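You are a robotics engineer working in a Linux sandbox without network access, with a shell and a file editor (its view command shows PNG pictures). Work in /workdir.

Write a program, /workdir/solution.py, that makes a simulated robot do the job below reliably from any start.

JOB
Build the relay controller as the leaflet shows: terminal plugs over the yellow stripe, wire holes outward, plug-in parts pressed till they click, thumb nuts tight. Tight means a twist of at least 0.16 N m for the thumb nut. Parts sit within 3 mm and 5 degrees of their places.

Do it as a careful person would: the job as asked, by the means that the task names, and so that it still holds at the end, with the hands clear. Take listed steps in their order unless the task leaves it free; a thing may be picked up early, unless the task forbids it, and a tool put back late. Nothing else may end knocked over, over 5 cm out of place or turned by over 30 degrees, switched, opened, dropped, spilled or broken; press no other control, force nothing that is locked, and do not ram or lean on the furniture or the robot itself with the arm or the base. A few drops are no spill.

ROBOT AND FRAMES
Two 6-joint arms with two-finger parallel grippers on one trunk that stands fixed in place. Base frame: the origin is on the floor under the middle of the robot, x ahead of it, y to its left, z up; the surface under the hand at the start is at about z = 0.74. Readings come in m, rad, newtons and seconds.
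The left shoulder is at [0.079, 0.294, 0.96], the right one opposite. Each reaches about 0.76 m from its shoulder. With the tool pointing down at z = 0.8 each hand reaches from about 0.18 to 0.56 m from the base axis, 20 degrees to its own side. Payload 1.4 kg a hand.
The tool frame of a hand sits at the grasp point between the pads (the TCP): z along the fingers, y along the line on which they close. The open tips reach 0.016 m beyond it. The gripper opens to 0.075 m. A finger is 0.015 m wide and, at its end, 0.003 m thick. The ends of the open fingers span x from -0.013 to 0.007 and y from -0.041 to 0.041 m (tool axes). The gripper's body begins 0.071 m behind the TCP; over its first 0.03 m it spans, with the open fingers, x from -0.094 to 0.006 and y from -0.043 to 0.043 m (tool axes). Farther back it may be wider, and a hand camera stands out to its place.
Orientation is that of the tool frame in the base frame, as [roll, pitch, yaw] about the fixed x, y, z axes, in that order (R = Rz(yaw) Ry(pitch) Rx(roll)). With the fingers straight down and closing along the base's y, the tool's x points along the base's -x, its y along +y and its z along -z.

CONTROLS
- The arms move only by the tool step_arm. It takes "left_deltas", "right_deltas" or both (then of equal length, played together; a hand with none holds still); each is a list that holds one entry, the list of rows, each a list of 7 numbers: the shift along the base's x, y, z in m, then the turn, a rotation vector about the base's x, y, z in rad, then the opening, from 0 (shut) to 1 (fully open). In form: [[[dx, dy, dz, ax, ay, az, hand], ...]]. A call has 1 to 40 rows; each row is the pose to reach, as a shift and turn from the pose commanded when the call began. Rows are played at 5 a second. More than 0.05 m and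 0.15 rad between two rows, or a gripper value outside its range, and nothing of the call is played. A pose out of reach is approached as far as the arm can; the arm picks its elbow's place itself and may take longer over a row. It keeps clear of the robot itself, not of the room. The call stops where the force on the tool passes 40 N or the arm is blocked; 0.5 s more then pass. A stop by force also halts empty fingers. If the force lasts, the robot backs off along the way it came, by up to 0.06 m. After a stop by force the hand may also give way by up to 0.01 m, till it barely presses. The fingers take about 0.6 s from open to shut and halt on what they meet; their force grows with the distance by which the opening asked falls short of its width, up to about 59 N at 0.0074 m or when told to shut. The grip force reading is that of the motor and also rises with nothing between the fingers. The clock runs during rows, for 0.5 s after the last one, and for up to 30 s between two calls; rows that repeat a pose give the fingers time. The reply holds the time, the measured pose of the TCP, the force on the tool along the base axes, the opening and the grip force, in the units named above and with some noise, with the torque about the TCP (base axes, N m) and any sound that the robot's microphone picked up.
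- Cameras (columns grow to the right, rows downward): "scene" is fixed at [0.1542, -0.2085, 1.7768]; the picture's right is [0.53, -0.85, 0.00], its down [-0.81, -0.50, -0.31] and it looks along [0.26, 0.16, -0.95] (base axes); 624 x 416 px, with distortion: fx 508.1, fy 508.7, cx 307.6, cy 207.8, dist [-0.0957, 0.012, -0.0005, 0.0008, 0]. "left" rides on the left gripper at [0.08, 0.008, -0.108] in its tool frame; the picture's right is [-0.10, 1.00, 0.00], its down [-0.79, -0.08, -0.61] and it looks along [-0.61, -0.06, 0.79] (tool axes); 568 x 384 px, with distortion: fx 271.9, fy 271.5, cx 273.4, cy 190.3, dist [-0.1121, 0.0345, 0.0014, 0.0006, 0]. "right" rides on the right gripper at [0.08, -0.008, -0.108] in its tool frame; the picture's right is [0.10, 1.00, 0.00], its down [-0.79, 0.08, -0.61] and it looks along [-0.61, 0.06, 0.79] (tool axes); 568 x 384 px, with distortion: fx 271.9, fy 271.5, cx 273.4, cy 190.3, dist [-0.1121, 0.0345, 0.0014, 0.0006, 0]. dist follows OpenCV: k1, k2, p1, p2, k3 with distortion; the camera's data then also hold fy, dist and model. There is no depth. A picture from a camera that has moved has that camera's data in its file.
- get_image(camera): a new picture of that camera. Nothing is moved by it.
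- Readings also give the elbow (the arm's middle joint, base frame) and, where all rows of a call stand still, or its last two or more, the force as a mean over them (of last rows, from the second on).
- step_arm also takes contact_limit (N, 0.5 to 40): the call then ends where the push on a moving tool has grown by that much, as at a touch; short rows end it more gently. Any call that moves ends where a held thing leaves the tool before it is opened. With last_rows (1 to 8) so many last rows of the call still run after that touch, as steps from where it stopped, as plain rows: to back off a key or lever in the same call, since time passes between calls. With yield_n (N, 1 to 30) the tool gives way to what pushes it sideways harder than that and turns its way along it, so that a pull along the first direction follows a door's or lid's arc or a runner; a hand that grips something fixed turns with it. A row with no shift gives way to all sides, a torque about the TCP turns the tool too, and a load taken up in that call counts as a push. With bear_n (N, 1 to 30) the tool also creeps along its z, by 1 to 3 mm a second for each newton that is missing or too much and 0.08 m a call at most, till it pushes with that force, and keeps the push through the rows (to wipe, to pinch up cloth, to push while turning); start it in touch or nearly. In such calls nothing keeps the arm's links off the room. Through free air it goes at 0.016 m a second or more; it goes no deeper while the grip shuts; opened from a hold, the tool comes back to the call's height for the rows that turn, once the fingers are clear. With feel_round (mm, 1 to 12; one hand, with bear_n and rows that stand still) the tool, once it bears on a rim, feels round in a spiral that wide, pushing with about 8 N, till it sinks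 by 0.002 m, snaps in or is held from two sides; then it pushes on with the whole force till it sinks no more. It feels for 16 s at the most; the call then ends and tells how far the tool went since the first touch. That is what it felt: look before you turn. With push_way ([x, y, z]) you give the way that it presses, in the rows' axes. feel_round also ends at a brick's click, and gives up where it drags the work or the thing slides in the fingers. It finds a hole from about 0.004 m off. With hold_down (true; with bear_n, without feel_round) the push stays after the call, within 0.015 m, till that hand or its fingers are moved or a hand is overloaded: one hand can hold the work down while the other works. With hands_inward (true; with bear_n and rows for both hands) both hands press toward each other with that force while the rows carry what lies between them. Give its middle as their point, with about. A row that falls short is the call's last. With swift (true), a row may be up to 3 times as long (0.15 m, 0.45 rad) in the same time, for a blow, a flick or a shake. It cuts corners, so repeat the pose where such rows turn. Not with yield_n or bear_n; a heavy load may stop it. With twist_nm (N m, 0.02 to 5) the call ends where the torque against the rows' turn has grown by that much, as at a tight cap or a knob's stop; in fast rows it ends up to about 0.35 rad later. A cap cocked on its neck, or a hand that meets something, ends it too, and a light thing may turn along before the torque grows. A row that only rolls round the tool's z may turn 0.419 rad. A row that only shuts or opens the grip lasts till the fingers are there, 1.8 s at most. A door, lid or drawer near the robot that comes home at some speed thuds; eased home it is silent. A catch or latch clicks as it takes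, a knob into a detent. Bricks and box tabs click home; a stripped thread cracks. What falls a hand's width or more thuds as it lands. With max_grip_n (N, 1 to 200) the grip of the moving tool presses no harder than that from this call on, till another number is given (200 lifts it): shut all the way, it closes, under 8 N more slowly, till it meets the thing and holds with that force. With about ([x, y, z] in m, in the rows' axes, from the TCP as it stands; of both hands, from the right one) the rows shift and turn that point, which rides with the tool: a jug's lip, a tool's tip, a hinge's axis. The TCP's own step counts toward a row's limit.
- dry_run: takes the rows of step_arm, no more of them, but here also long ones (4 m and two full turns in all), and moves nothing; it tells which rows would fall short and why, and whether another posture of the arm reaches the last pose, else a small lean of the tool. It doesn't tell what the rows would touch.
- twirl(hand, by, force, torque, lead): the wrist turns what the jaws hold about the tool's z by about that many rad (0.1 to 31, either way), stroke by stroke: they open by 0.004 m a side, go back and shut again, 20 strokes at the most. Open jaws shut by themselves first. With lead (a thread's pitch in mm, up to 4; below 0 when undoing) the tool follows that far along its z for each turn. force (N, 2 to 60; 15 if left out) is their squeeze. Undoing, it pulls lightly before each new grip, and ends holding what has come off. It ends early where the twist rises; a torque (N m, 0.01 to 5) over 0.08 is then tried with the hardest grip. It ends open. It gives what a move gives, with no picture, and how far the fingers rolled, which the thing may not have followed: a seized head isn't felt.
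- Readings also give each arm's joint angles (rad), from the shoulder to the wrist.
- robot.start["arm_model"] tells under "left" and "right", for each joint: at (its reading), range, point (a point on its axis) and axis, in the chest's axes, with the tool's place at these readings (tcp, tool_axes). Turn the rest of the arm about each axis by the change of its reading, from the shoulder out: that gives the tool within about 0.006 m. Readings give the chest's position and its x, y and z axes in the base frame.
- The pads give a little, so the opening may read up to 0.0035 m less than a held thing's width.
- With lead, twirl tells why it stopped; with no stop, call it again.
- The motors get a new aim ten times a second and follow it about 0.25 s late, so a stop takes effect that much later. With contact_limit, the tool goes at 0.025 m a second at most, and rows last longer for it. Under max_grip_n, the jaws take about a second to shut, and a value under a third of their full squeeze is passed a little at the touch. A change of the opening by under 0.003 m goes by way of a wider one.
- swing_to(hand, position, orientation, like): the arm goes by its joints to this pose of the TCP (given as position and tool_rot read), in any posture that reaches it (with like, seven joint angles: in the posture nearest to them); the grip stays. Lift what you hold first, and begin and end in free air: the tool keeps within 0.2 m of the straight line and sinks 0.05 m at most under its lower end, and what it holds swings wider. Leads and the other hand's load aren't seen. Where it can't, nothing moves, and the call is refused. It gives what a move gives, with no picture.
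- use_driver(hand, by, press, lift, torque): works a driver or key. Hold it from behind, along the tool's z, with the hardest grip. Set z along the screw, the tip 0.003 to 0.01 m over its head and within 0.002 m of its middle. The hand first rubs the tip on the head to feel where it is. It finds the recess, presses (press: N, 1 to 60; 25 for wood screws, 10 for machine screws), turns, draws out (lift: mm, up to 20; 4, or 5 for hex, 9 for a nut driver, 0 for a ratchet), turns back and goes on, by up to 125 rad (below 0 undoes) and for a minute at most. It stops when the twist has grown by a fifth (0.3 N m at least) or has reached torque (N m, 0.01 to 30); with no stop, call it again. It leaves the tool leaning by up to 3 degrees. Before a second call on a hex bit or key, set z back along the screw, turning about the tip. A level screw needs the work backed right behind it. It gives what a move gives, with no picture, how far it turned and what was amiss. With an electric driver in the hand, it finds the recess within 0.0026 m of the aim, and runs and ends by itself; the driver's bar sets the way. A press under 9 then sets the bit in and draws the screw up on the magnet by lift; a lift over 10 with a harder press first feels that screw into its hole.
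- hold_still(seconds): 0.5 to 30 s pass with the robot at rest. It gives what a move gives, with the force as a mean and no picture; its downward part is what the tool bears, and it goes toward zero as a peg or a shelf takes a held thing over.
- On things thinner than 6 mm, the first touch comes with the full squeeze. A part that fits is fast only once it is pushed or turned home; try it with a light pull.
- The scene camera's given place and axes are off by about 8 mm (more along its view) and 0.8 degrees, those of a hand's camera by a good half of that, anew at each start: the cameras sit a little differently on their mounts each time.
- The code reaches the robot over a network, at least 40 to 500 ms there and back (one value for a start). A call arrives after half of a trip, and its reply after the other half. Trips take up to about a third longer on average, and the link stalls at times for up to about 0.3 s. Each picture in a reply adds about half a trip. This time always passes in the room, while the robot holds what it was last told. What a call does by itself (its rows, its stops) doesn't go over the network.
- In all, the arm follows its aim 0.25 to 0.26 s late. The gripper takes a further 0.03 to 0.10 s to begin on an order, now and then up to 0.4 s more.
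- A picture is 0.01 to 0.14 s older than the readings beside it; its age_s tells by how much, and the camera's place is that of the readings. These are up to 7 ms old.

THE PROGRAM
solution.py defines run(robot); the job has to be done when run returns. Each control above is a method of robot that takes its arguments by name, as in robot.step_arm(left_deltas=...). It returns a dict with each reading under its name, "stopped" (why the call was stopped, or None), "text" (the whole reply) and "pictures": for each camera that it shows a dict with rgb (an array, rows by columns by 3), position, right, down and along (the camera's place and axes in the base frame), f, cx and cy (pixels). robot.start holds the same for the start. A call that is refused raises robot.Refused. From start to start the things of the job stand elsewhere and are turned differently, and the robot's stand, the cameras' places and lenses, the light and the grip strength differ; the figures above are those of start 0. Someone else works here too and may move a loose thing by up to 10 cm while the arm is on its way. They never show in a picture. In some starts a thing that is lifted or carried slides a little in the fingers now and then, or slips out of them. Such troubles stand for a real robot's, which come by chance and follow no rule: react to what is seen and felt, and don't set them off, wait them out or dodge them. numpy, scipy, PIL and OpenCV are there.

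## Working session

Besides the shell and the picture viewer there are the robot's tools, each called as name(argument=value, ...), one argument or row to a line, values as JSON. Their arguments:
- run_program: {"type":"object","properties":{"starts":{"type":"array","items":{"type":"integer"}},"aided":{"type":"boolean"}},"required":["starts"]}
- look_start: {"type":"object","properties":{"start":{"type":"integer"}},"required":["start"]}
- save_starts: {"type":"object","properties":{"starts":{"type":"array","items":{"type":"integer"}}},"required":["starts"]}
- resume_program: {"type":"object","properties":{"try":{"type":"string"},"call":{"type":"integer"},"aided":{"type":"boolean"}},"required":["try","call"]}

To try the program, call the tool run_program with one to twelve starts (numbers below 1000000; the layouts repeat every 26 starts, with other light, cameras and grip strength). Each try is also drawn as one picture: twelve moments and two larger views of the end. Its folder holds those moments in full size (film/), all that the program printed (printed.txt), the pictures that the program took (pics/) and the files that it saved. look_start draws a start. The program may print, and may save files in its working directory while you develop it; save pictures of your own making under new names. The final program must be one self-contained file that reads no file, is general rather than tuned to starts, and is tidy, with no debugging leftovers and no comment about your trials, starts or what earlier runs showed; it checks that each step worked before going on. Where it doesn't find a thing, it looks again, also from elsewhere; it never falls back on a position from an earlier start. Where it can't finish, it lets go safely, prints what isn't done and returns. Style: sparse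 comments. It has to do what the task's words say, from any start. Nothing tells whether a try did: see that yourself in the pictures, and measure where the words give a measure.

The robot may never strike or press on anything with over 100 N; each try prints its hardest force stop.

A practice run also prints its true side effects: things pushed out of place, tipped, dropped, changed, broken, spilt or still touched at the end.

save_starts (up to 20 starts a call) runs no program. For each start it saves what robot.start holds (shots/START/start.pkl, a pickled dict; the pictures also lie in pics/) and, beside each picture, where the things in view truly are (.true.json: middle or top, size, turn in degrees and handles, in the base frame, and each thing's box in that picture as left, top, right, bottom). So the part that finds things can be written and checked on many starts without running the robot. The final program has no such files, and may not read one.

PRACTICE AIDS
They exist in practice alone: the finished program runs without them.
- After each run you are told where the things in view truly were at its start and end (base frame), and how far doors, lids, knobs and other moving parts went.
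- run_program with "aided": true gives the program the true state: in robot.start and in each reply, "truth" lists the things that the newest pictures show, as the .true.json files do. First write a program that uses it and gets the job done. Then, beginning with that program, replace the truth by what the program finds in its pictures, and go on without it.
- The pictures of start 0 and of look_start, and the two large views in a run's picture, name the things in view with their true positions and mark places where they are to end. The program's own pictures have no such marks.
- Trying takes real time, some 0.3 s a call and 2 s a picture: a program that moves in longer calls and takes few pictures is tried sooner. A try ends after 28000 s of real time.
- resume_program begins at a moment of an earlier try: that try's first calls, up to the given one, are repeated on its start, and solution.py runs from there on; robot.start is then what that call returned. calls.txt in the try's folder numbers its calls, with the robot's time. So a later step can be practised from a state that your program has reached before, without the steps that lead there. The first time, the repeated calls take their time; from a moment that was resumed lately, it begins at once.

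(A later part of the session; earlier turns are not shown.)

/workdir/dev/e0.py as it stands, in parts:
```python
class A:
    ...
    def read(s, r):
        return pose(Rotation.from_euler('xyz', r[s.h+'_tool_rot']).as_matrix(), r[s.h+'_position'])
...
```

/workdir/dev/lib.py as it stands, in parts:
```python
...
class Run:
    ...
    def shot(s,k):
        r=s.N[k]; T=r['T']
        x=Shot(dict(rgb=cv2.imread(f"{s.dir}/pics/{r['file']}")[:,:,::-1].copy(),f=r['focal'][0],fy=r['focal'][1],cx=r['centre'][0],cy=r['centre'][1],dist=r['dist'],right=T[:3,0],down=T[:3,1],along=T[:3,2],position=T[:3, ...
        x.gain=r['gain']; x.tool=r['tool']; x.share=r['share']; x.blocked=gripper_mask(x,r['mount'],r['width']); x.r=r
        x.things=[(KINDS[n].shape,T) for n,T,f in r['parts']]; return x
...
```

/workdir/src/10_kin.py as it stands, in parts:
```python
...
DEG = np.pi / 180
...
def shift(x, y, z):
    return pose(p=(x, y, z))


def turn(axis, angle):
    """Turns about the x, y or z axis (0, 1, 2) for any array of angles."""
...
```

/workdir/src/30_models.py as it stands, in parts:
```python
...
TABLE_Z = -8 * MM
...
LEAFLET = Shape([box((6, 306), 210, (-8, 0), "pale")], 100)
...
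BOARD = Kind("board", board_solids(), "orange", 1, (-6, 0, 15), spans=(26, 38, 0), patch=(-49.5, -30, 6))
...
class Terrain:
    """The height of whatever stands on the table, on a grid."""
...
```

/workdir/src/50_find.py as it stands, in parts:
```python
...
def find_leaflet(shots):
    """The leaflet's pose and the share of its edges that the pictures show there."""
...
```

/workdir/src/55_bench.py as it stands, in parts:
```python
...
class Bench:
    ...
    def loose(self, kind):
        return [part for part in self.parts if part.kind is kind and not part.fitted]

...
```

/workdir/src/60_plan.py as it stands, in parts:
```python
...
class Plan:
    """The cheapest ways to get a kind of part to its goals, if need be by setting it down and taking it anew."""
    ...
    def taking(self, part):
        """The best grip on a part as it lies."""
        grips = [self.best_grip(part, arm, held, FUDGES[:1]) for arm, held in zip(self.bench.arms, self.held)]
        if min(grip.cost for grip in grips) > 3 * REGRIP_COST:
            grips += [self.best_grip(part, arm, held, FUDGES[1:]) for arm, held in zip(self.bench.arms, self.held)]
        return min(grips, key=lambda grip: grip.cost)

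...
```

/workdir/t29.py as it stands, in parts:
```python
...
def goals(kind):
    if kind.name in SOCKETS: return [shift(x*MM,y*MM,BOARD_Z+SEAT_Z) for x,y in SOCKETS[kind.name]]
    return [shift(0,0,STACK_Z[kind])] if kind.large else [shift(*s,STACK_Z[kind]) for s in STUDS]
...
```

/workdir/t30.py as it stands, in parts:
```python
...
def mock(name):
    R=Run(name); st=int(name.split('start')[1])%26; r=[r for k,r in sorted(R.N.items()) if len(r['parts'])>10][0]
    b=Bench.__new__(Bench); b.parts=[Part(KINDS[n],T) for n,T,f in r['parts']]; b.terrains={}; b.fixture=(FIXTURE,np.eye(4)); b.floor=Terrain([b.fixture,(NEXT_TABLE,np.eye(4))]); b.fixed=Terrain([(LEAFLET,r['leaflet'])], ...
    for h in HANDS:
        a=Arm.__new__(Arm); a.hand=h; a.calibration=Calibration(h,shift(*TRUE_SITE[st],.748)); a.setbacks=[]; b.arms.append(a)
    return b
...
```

View /workdir/v/a.png

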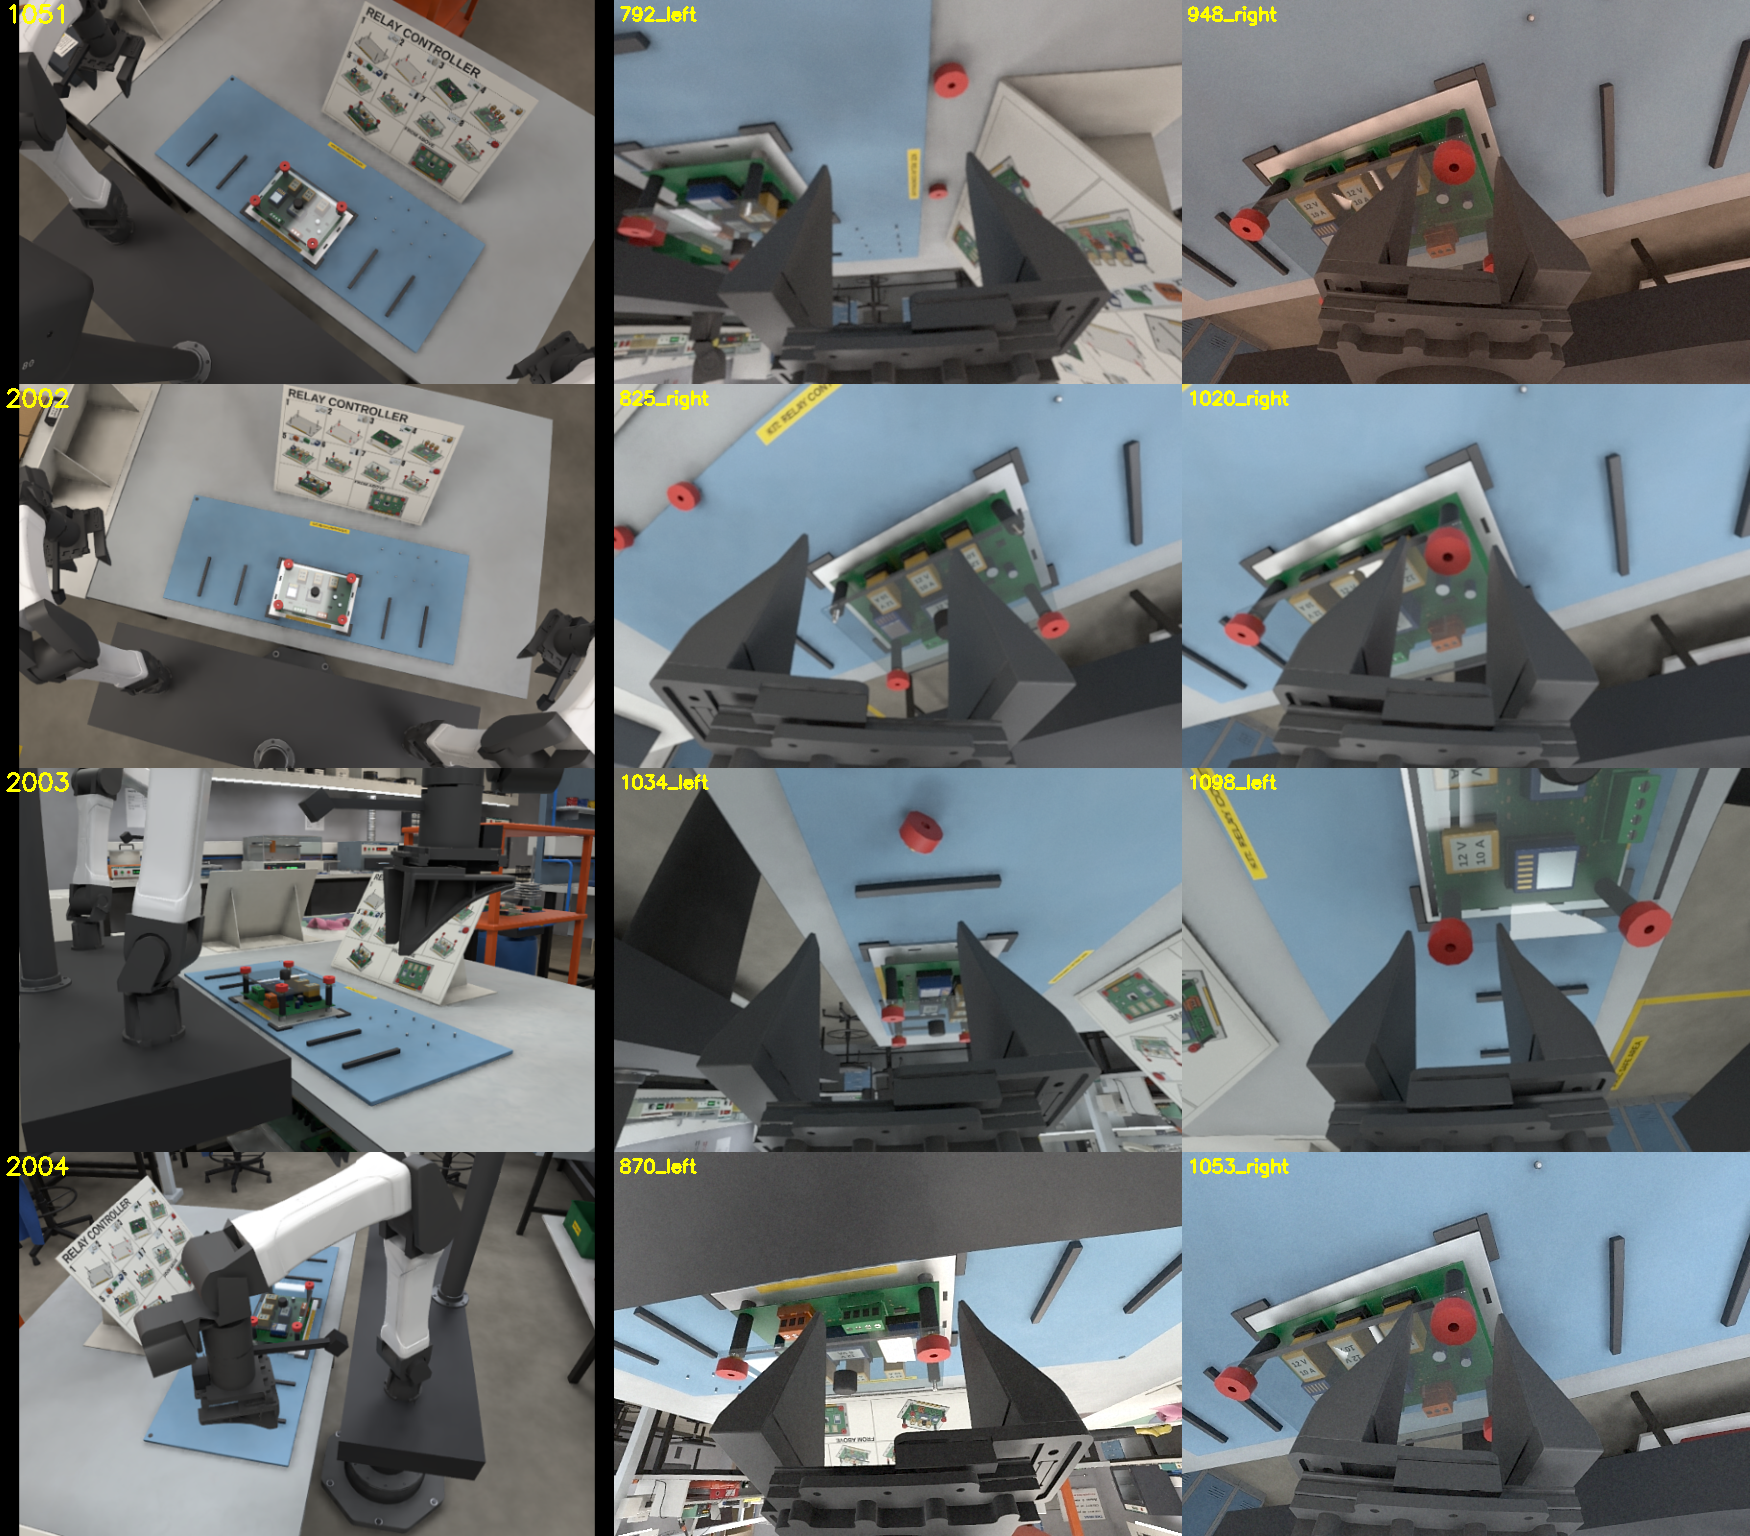

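View /workdir/v/b.png

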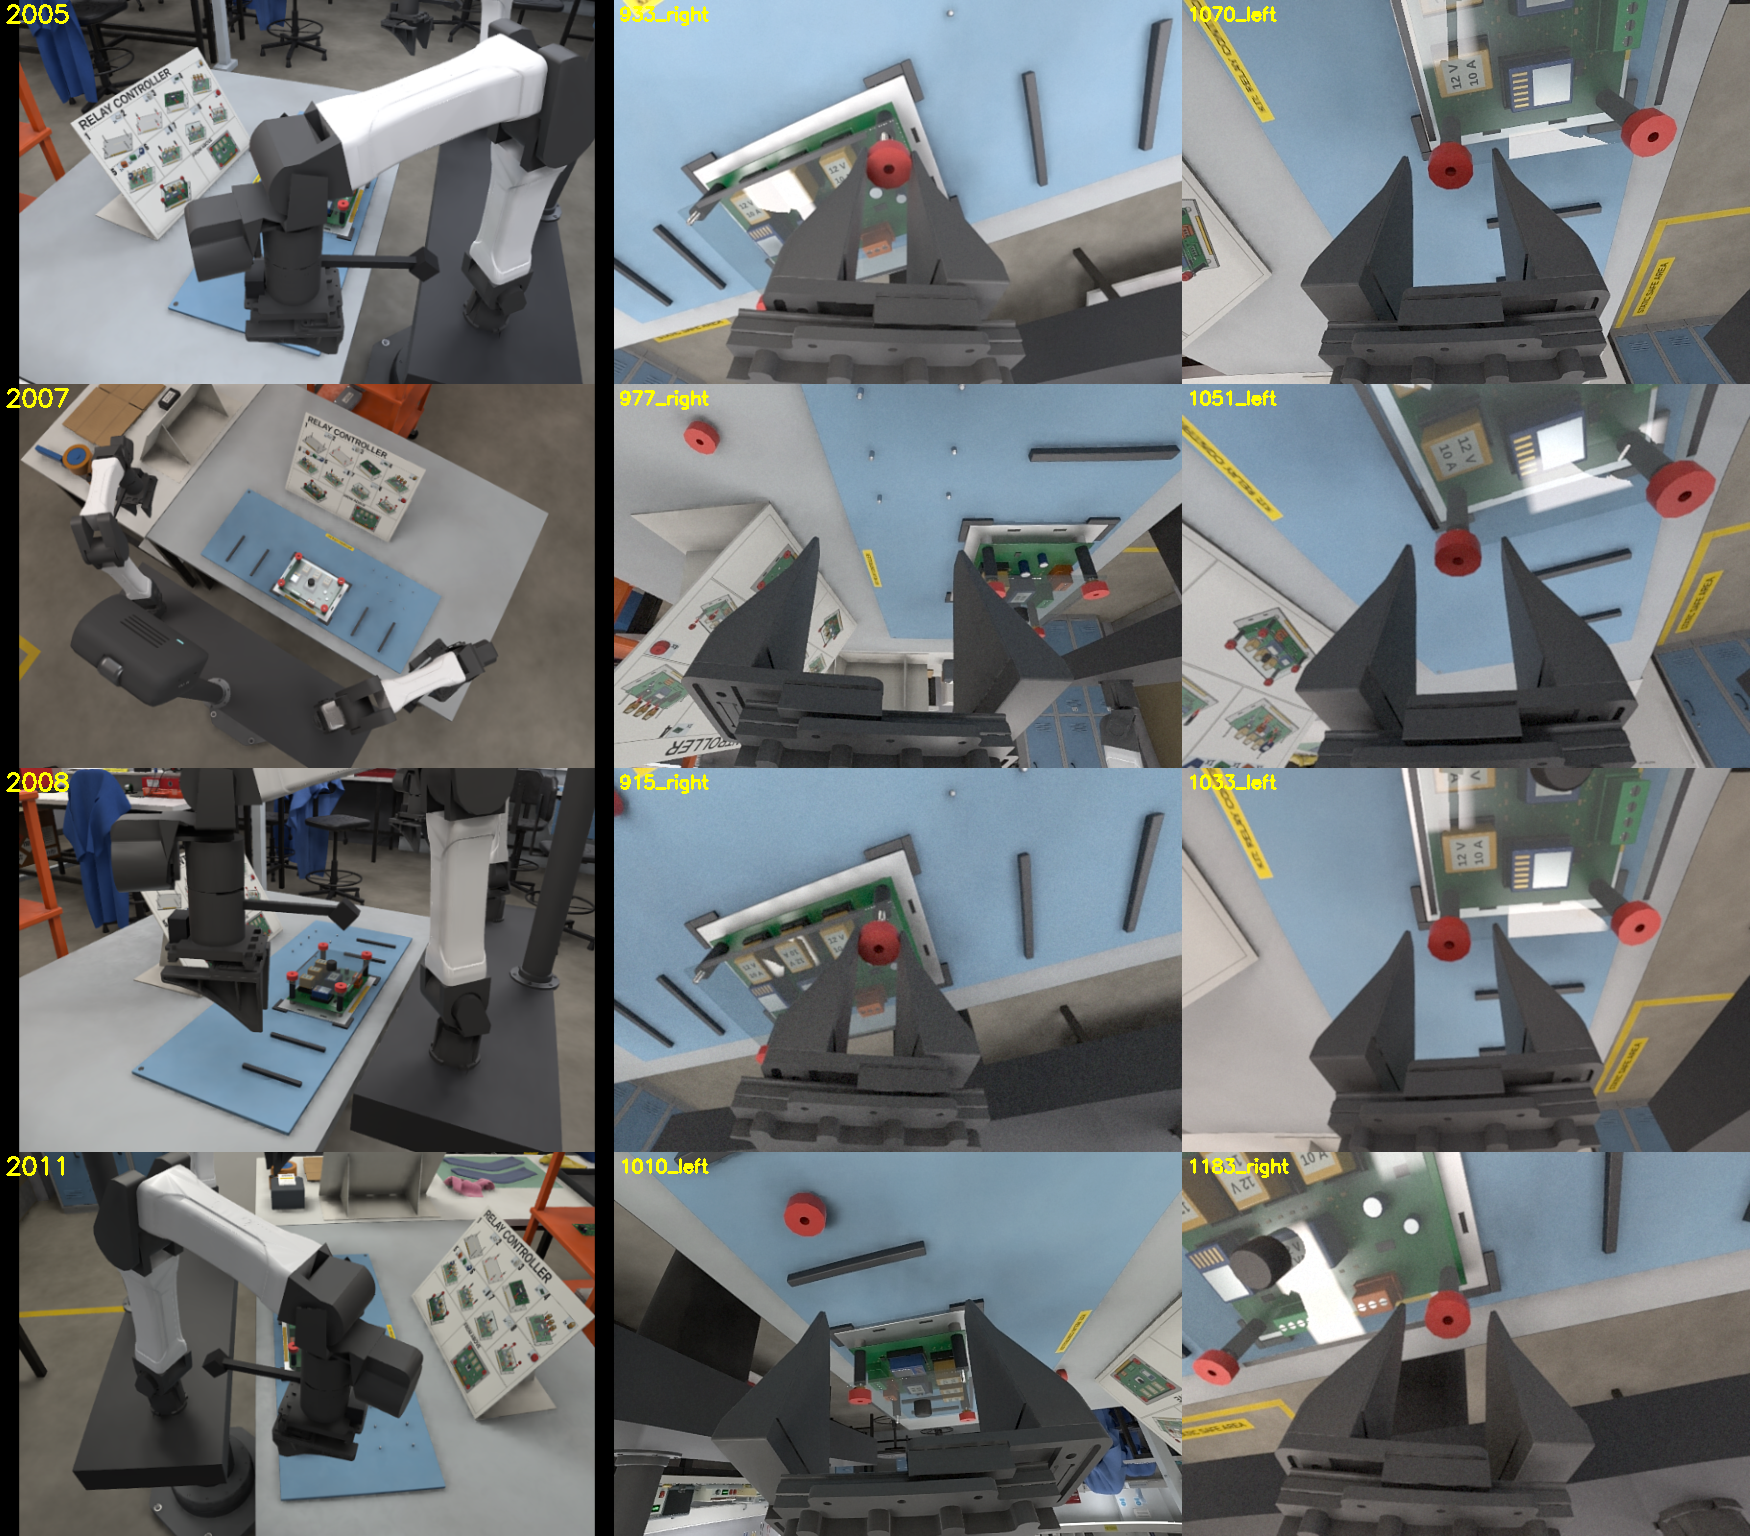

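```bash
cd /workdir; cat src/60_plan.py; cat t64.py | head -40; python3 t55.py '032*' 0 4 v/a.png; python3 - <<'E'
import cv2,glob,os,numpy as np
fs=sorted(glob.glob('runs/032_start2026/pics/*.png'),key=lambda f:int(os.path.basename(f).split('_')[0]))
fs=[f for f in fs if 150<=int(os.path.basename(f).split('_')[0])<=330]
ims=[]
for f in fs[:36]:
    im=cv2.resize(cv2.imread(f),(284,192),interpolation=cv2.INTER_AREA); im=np.uint8(255*(im/255)**.75); cv2.putText(im,os.path.basename(f)[:-4],(3,14),0,.5,(0,255,255),1); ims.append(im)
while len(ims)%6: ims.append(0*ims[0])
cv2.imwrite('v/b.png',np.vstack([np.hstack(ims[i:i+6]) for i in range(0,len(ims),6)]))
E
```

```text
# ---------------------------------------------------------------- planning grips

TILTS = (np.arange(72) - 36) * 5 * DEG
CLOSINGS = np.array([turn(2, np.pi / 2), np.eye(4), turn(0, np.pi / 2)])
TO_PINCH = pose(p=PINCH)
REGRIP_COST = 4.0
RELEASE_GAP = 0.003
# Inexact grips for awkward parts, with what they cost: shifted, twisted or leaning.
FUDGES = [(TO_PINCH @ shift(x * MM, 0, 0) @ turn(2, twist * DEG) @ turn(0, lean * DEG) @ inv(TO_PINCH),
           abs(x) / 3 + (twist / 10) ** 2 + (lean / 10) ** 2)
          for x in (0, -3, 3) for twist in (0, -12, 12, -24, 24) for lean in (0, -10, 10, -20, 20) if not (x and lean)]


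def holds_of(kind):
    """Every way to pinch a part: the tool's pose in the part's frame, and the axis along which it closes."""
    holds, axes = [], []
    for axis, flip in itertools.product(np.flatnonzero(kind.spans)[int(kind.round):], HALF_TURNS[:2]):
        holds.append(pose(p=kind.shape.centre if axis == 2 else kind.pinch) @ CLOSINGS[axis] @ flip @ turn(1, TILTS))
        axes += [axis] * len(TILTS)
    return np.concatenate(holds) @ inv(TO_PINCH), np.array(axes)


def downward(tools):
    return (abs(tools[..., 2, 1]) < 0.45) & (tools[..., 2, 2] < -0.55)


def effort(arm, tools):
    """What it costs the arm to come down to these poses."""
    cost = np.full(tools.shape[:-2], np.inf)
    down = downward(tools)
    cost[down] = arm.strain(tools[down]) + 2.5 * np.arccos(-tools[down][:, 2, 2].clip(-1, 1)) ** 2
    return cost


def crowding(terrain, tools, width):
    """A cost for tool poses that come near other things; infinite where they touch."""
    fingers = gripper_probes(width)[:-len(BODY_PROBES)]
    cost = np.where(terrain.clearance(tools, fingers, 0.002) > 0.001, 0, np.inf)
    cost += 0.7 * (terrain.clearance(tools, fingers, 0.006) < 0.001)
    return cost + np.interp(terrain.clearance(tools, BODY_PROBES, 0.008), (0.004, 0.02), (1, 0), np.inf)


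def cheapest(costs, extra):
    """The index and size of the least sum of a cost and an extra one that is slow to work out."""
    order = np.argsort(costs)[:np.isfinite(costs).sum()]
    best, least = None, np.inf
    for start in range(0, len(order), 150):
        some = order[start:start + 150]
        if costs[some[0]] >= least:
            break
        sums = costs[some] + extra(some)
        if sums.min() < least:
            best, least = some[sums.argmin()], sums.min()
    return best, least


class Grip:
    """A way to take a part, and once it is taken, the tool's pose in the part's frame."""

    def __init__(self, arm, part, hold, axis, gap, cost):
        self.arm, self.part, self.hold, self.axis, self.gap, self.cost = arm, part, hold, axis, gap, cost
        self.span, self.tries = part.kind.spans[axis], 0

    @property
    def holding(self):
        return abs(self.arm.width - self.span) < 0.005 and "left the tool" not in str(self.arm.stopped)

    @property
    def wedged(self):
        """A nut that is cocked in the fingers keeps them wider apart."""
        return self.part.kind is NUT and self.arm.width > NUT.spans[0] - 0.0007

    @property
    def T(self):
        return self.arm.tool @ inv(self.hold)


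class Plan:
    """The cheapest ways to get a kind of part to its goals, if need be by setting it down and taking it anew."""

    def __init__(self, bench, kind, goals):
        self.bench, self.kind = bench, kind
        self.spins = turn(2, np.arange(kind.spins) * 2 * np.pi / kind.spins)
        self.goals = (np.array(goals)[:, None] @ self.spins).reshape(-1, 4, 4)
        if kind.reversible:
            self.goals = np.concatenate([self.goals, about_centre(kind, self.goals, HALF_TURNS[2])])
        self.holds, self.axes = holds_of(kind)
        terrain = bench.terrain()
        finish = np.array([[self.fitting(arm, hold, kind.spans[axis], terrain)[1]
                            for hold, axis in zip(self.holds, self.axes)] for arm in bench.arms])
        self.rests, taking, leaving = self.staging()
        self.held = finish
        for _ in range(4):
            self.resting = (taking + self.held[:, None]).min((0, 2)) + REGRIP_COST
            self.held = np.minimum(finish, (leaving + self.resting[:, None]).min(1, initial=np.inf))

    def fitting(self, arm, hold, span, terrain):
        """The best goal for a part that is held in this way, and its cost."""
        if not downward(hold) and not (self.kind.reversible and downward(HALF_TURNS[2] @ hold)):
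            return None, np.inf
        if self.kind is NUT and hold[2, 2] > -np.cos(23 * DEG):
            return None, np.inf
        tools = self.goals @ hold
        k, cost = cheapest(effort(arm, tools) + effort(arm, raised(tools, STUD_TOP - self.goals[0, 2, 3])),
                           lambda some: crowding(terrain, tools[some], span + 2 * RELEASE_GAP))
        return (None, cost) if k is None else (self.goals[k], cost)

    def spots(self):
        """Free places for setting a part down, spread over the mat."""
        if self.kind.large:
            return np.array([[-0.015, y, 0.008] for y in (0.245, -0.245)])
        grid = np.mgrid[-0.07:0.18:0.008, -0.36:0.36:0.008, :1].reshape(3, -1).T
        terrain = self.bench.terrain()
        grid = grid[(abs(terrain.height(grid, 0.026)) < 0.001) & (terrain.height(grid, 0.04) < 0.009)]
        wishes = [(0.11, y, 0) for y in (-0.12, 0, 0.12)] + [(-0.02, y, 0) for y in (-0.245, -0.15, 0.15, 0.245)]
        return grid[np.unique([norm(grid - wish).argmin() for wish in wishes])]

    def staging(self):
        """Poses in which a part can be set down, and the cost, by arm and hold, of taking or leaving it there."""
        kind, shape = self.kind, self.kind.shape
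        stances = STANCES[[0] if kind.large else [0, 1, 2, 3] if kind.round else range(6)]
        turns = (YAWS[:, None] @ stances @ pose(p=-shape.centre)).reshape(-1, 4, 4)
        turns[:, 2, 3] -= (shape.corners @ turns[:, 2, :3].T + turns[:, 2, 3]).min(0)
        across, along = (np.einsum("rij,hj->irh", turns[:, :3, :3], self.holds[:, :3, k]) for k in (1, 2))
        yaw = np.rint(np.arctan2(-across[0], across[1]) / (15 * DEG)).astype(int) % 24
        lean = np.arctan2(along[0] * across[1] - along[1] * across[0], -along[2])
        tilt = np.rint(lean / (5 * DEG) + 36).astype(int) % 72
        askew = np.where(abs(across[2]) < 0.1, 0, np.inf) + np.where(kind.round & (abs(turns[:, 2:3, 2]) < 0.5), 6, 0)
        terrain = self.bench.terrain(*self.bench.loose(kind)[:kind.large])
        rests, taking, leaving = [], [], []
        for spot in self.spots():
            tools = tool_pose(spot + 0.013 * EZ, np.arange(24)[:, None] * 15 * DEG, TILTS) @ inv(TO_PINCH)
            ease = np.array([effort(arm, tools) for arm in self.bench.arms])
            usable = np.isfinite(ease).any(0)
            ease[:, usable] += crowding(terrain, tools[usable], 0.036)
            tipped = np.min([np.roll(ease, k, -1) + 0.5 * k * k for k in self.tips()], 0)
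            poses = pose(p=spot) @ turns
            free = terrain.clearance(poses, kind.paint.points, 0.006) > -0.001
            rests.append(poses[free])
            taking.append((ease[:, yaw, tilt] + askew)[:, free])
            leaving.append((tipped[:, yaw, tilt] + askew)[:, free])
        return np.concatenate(rests), np.concatenate(taking, 1), np.concatenate(leaving, 1)

    def tips(self):
        """By how many steps of tilt a part may lean when it is let go, and still settle."""
        most = 0 if self.kind.large else 1 if self.kind is LONG_SPACER else 3
        return np.arange(-most, most + 1)

    def leaving(self, grip):
        """The best pose in which to let go of a held part for now, the pose that it settles in, and the cost."""
        terrain, tips = self.bench.terrain(), self.tips()
        tools = (self.rests[:, None] @ grip.hold @ TO_PINCH @ turn(1, tips * 5 * DEG) @ inv(TO_PINCH)).reshape(-1, 4, 4)
        costs = (self.resting[:, None] + 0.5 * tips ** 2).ravel() + effort(grip.arm, tools)
        width = grip.span + 2 * RELEASE_GAP

        def grounded(some):
            low = np.minimum(terrain.clearance(tools[some] @ inv(grip.hold), self.kind.paint.points, 0),
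                             terrain.clearance(tools[some], gripper_probes(width)[:-len(BODY_PROBES)], 0.002) - 0.0015)
            out = tools[some].copy()
            out[..., 2, 3] -= low
            return out

        def extra(some):
            drop = terrain.clearance(grounded(some) @ inv(grip.hold), self.kind.paint.points, 0)
            return crowding(terrain, grounded(some), width) + (drop / 0.003) ** 2

        k, cost = cheapest(costs, extra)
        return (None, None, cost) if k is None else (grounded(k) @ inv(grip.hold), self.rests[k // len(tips)], cost)

    def taking(self, part):
        """The best grip on a part as it lies."""
        grips = [self.best_grip(part, arm, held, FUDGES[:1]) for arm, held in zip(self.bench.arms, self.held)]
        if min(grip.cost for grip in grips) > 3 * REGRIP_COST:
            grips += [self.best_grip(part, arm, held, FUDGES[1:]) for arm, held in zip(self.bench.arms, self.held)]
        return min(grips, key=lambda grip: grip.cost)

    def best_grip(self, part, arm, held, fudges):
        kind, terrain = self.kind, self.bench.terrain(part)
        tools = (part.T @ (self.spins if kind.round else np.eye(4)[None]))[:, None] @ self.holds
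        usable = downward(tools) & np.isfinite(held)
        index = np.tile(np.nonzero(usable)[1], len(fudges))
        costs = np.repeat([cost for _, cost in fudges], usable.sum()) + held[index]
        tools = np.concatenate([tools[usable] @ fudge for fudge, _ in fudges])
        costs += effort(arm, tools) + 5 * tools[:, 2, 1] ** 2
        top = apply(part.T, kind.paint.points)[:, 2].max()
        rolling = kind.round and abs(part.T[2, 2]) < 0.7
        best = Grip(arm, part, None, 1, 0, np.inf)
        for axis, (gap, narrow) in itertools.product(np.unique(self.axes), ((0.011, 0), (0.007, 0.3), (0.003, 1.3))):
            width = kind.spans[axis] + 2 * gap
            fingers = np.vstack([gripper_probes(w)[:-len(BODY_PROBES)] for w in (width, kind.spans[axis])])
            highest = part.centre[2] - 0.001 if rolling and axis < 2 else top - 0.0035

            def clear(some):
                out = tools[some].copy()
                out[..., 2, 3] += np.maximum(0.002 - terrain.clearance(out, fingers, 0.002), 0)
                return out

            def extra(some):
                out = clear(some)
                reach, depth = (highest - out[:, 2, 3] - (out[:, 2, :3] @ p.T).min(1) for p in (fingers, FINGER_PROBES))
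                depth -= (not rolling) * abs(out[:, 2, 1]) * kind.spans[axis] / 2
                # With only one finger low enough, a grip may still tip the part into a better pose.
                shallow = np.where(reach < 0, np.inf, np.interp(depth, (0, 0.003), (2, 0), 2 * REGRIP_COST))
                return crowding(terrain, out, width) + shallow

            hopeful = (self.axes[index] == axis) & (costs + narrow < best.cost)
            k, cost = cheapest(np.where(hopeful, costs + narrow, np.inf), extra)
            if cost < best.cost:
                best = Grip(arm, part, inv(part.T) @ clear(k), axis, gap, cost)
        return best
import sys; _a=sys.argv[1:]; sys.argv=sys.argv[:1]
exec(open('t30.py').read().split("if __name__")[0])
seen=set()
for d in sorted(glob.glob('runs/021*'))+sorted(glob.glob('runs/020*'))+sorted(glob.glob('runs/019*'))+sorted(glob.glob('runs/01[0-7]*'))[::-1]:
    st=int(d.split('start')[1])%26
    if st in seen or (st%2!=int(_a[0]) if len(_a)<2 else str(st) not in _a[1].split(',')): continue
    try: R=Run(d[5:]); b=mock(d[5:])
    except Exception as e: continue
    seen.add(st)
    T,share=find_leaflet([R.shot(k) for k in sorted(R.N)[:16]]); b.fixed=Terrain([(LEAFLET,T)],b.floor)
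    out='%2d '%st+d[-3:]+' %d %s %.2f: '%(len(b.parts),fmt(T),share)
    for kind in ORDER:
        Gs=goals(kind)
        for it in range(12):
            if not b.loose(kind): break
            plan=Plan(b,kind,Gs); g=min((plan.taking(p) for p in b.loose(kind)),key=lambda g:g.cost); p=g.part
            if not np.isfinite(g.cost): out+=f'\n   NOGRIP {kind.name} {fmt(p.T)}\n'; b.parts.remove(p); continue
            b.parts.remove(p); goal,c=plan.fitting(g.arm,g.hold,g.span,b.terrain())
            if g.cost>6: out+='%s(%d,%d) %.1f lean%.0f gap%.0f  '%(kind.name[0].upper(),*p.centre[:2]*1e3,g.cost,np.arcsin((p.T@g.hold)[2,1])/DEG,g.gap*1e3)+(len(_a)>1)*('ax%d '%g.axis+fmt(p.T)+fmt(p.T@g.hold)+chr(10))
            T,rest,c2=plan.leaving(g) if c>REGRIP_COST else (0,0,np.inf)
            if goal is not None and c<=c2: p.T=goal; p.fitted=True; Gs=[G for G in Gs if norm(G[:2,3]-goal[:2,3])>.01]
            elif T is None: out+='NOLEAVE '; continue
            else: p.T=tidied(kind,rest)
            b.parts.append(p)
    print(out,flush=True)
```

View /workdir/v/b.png

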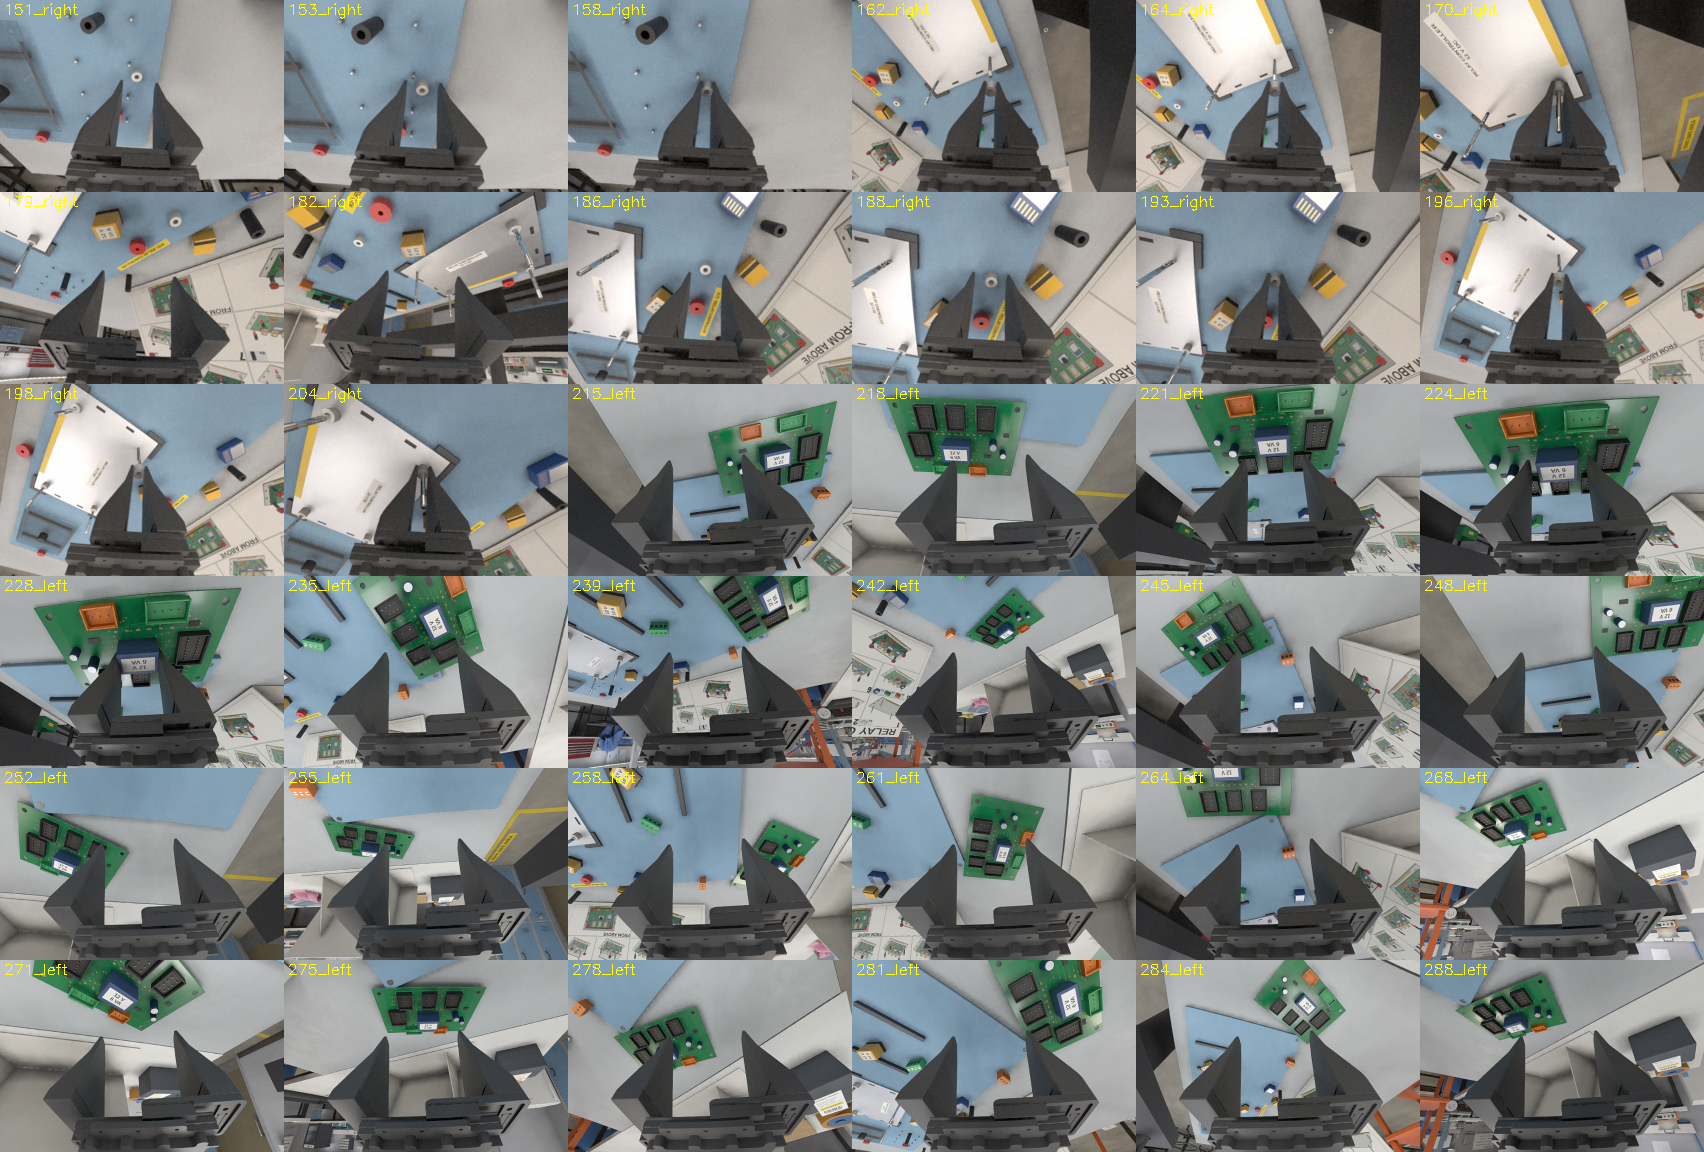

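```bash
cd /workdir; grep -n "NEXT_TABLE =" -A2 src/*.py; sed -n '/^class Terrain/,/^def /p' src/*.py | head -70; sed -n '/^def mock/,/^def /p' t30.py | head -30; cat > t70.py <<'E'
import sys; _a=sys.argv[1:]; sys.argv=sys.argv[:1]
exec(open('t30.py').read().split("if __name__")[0])
import time
b=mock('015_start24'); R=Run('015_start24')
T,share=find_leaflet([R.shot(k) for k in sorted(R.N)[:16]]); b.fixed=Terrain([(LEAFLET,T)],b.floor)
p=b.loose(BOARD)[0]; print(fmt(p.T))
for yaw in (246,200,290,0,90,150):
    p.T=shift(.169,.467,TABLE_Z+.003)@turn(2,yaw*DEG); t=time.time()
    plan=Plan(b,BOARD,goals(BOARD)); g=plan.taking(p)
    print(yaw,'rests',len(plan.rests),'cost',g.cost,fmt(p.T@g.hold) if g.hold is not None else None,np.isfinite(plan.held).sum(1),'%.1fs'%(time.time()-t))
    plan.held=np.zeros_like(plan.held); g=plan.taking(p); print('    any hold',g.cost,fmt(p.T@g.hold) if g.hold is not None else None,flush=True)
E
timeout 100 python3 t70.py
```

```text
src/30_models.py:41:NEXT_TABLE = Shape([box((70, 620), (600, 640), (-8, 275), "any"), box((-150, 70), (630, 640), (-8, 100), "any")], 100)
src/30_models.py-42-LEAFLET = Shape([box((6, 306), 210, (-8, 0), "pale")], 100)
src/30_models.py-43-LEAFLET_SLOPE = 60 * DEG
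class Terrain:
    """The height of whatever stands on the table, on a grid."""

    CELL = 0.002
    ORIGIN = np.array([-0.2, -0.64])
    CELLS = np.array([420, 640])

    def __init__(self, things, ground=None):
        self.heights = np.full(self.CELLS, TABLE_Z, np.float32) if ground is None else ground.heights.copy()
        self.grown = {0: self.heights}
        for shape, T in things:
            self.stamp(shape, T)

    def cells(self, points):
        index = np.clip(np.rint((points[..., :2] - self.ORIGIN) / self.CELL).astype(int), 0, self.CELLS - 1)
        return index[..., 0], index[..., 1]

    def stamp(self, shape, T):
        rows, columns = self.cells(apply(T, shape.corners))
        index = np.mgrid[rows.min():rows.max() + 1, columns.min():columns.max() + 1].reshape(2, -1).T
        eye = apply(T, shape.centre) + 100 * EZ
        for some in np.array_split(index, 1 + len(index) // 4000):
            rays = np.c_[some * self.CELL + self.ORIGIN, np.zeros(len(some))] - eye
            top = eye[2] * (1 - shape.entry(apply(inv(T), eye), rays @ T[:3, :3], 1e-5, ...).min(1))
            self.heights[tuple(some.T)] = np.maximum(self.heights[tuple(some.T)], top)

    def height(self, points, margin=0.0):
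        n = round(margin / self.CELL)
        if n not in self.grown:
            self.grown[n] = cv2.dilate(self.heights, np.uint8(np.hypot(*np.mgrid[-n:n + 1, -n:n + 1]) < n + 0.5))
        return self.grown[n][self.cells(points)]

    def clearance(self, poses, probes, margin):
        """How far the probes of each pose stay above everything within the margin of them."""
        world = probes @ np.swapaxes(poses[..., :3, :3], -1, -2) + poses[..., None, :3, 3]
        return (world[..., 2] - self.height(world, margin)).min(-1)


# ---------------------------------------------------------------- calibration

def match_mat(shot, guess, reach, turns):
def mock(name):
    R=Run(name); st=int(name.split('start')[1])%26; r=[r for k,r in sorted(R.N.items()) if len(r['parts'])>10][0]
    b=Bench.__new__(Bench); b.parts=[Part(KINDS[n],T) for n,T,f in r['parts']]; b.terrains={}; b.fixture=(FIXTURE,np.eye(4)); b.floor=Terrain([b.fixture,(NEXT_TABLE,np.eye(4))]); b.fixed=Terrain([(LEAFLET,r['leaflet'])],b.floor); b.arms=[]
    for h in HANDS:
        a=Arm.__new__(Arm); a.hand=h; a.calibration=Calibration(h,shift(*TRUE_SITE[st],.748)); a.setbacks=[]; b.arms.append(a)
    return b
if __name__=='__main__':
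  for d in sum([sorted(glob.glob(f'runs/{a}')) for a in sys.argv[1:]],[]):
    b=mock(d[5:]); out=d[-7:]+' %d: '%len(b.parts); first={}
    for kind in ORDER:
        plan=Plan(b,kind,goals(kind))
        for p in b.loose(kind): first[p]=plan.taking(p).cost
    for kind in ORDER:
        Gs=goals(kind)
        for it in range(12):
            if not b.loose(kind): break
            plan=Plan(b,kind,Gs); g=min((plan.taking(p) for p in b.loose(kind)),key=lambda g:g.cost); p=g.part; f=first.pop(p,None)
            if not np.isfinite(g.cost): out+=f'\n   NOGRIP {kind.name} {fmt(p.T)} first {f:.1f}\n'; b.parts.remove(p); continue
            b.parts.remove(p); goal,c=plan.fitting(g.arm,g.hold,g.span,b.terrain())
            if f is not None and (g.cost>7 or g.cost>f+1.5): out+='%s(%d,%d) %.0f/%.0f  '%(kind.name[0].upper(),*p.centre[:2]*1e3,f,g.cost)
            T,rest,c2=plan.leaving(g) if c>REGRIP_COST else (0,0,np.inf)
            if goal is not None and c<=c2: p.T=goal; p.fitted=True; Gs=[G for G in Gs if norm(G[:2,3]-goal[:2,3])>.01]
            elif T is None: out+='NOLEAVE '; continue
            else: p.T=tidied(kind,rest)
            b.parts.append(p)
    print(out)
<99.6 404.8 -2.0 | -0.1 -5.4 -87.5>
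246 rests 0 cost inf None [28 38] 0.2s
    any hold 0.14661727072005568 <171.1 471.8 19.0 | 180.0 5.0 -114.0>
200 rests 0 cost 1.2007261686518327 <175.4 466.9 18.7 | 180.0 15.0 -70.0> [28 38] 0.2s
    any hold 0.09678388900681081 <174.6 469.1 19.0 | 180.0 0.0 -70.0>
290 rests 0 cost 4.114169159003059 <165.4 472.5 18.9 | 171.0 4.9 122.0> [28 38] 0.3s
    any hold 0.09499557729984022 <166.9 472.6 19.0 | -180.0 0.0 -70.0>
0 rests 0 cost 1.102703137787319 <160.7 467.0 18.7 | 180.0 15.0 180.0> [28 38] 0.2s
    any hold 0.08691101575726902 <163.0 467.0 19.0 | 180.0 0.0 90.0>
90 rests 0 cost 0.9932081964879449 <166.7 461.0 18.7 | 180.0 15.0 180.0> [28 38] 0.3s
    any hold 0.09011755063883098 <169.0 461.0 19.0 | 180.0 0.0 90.0>
150 rests 0 cost 1.0006419279744774 <173.0 462.0 18.7 | -180.0 15.0 -120.0> [28 38] 0.2s
    any hold 0.17156161298531386 <173.4 462.6 18.9 | -180.0 10.0 -120.0>
```

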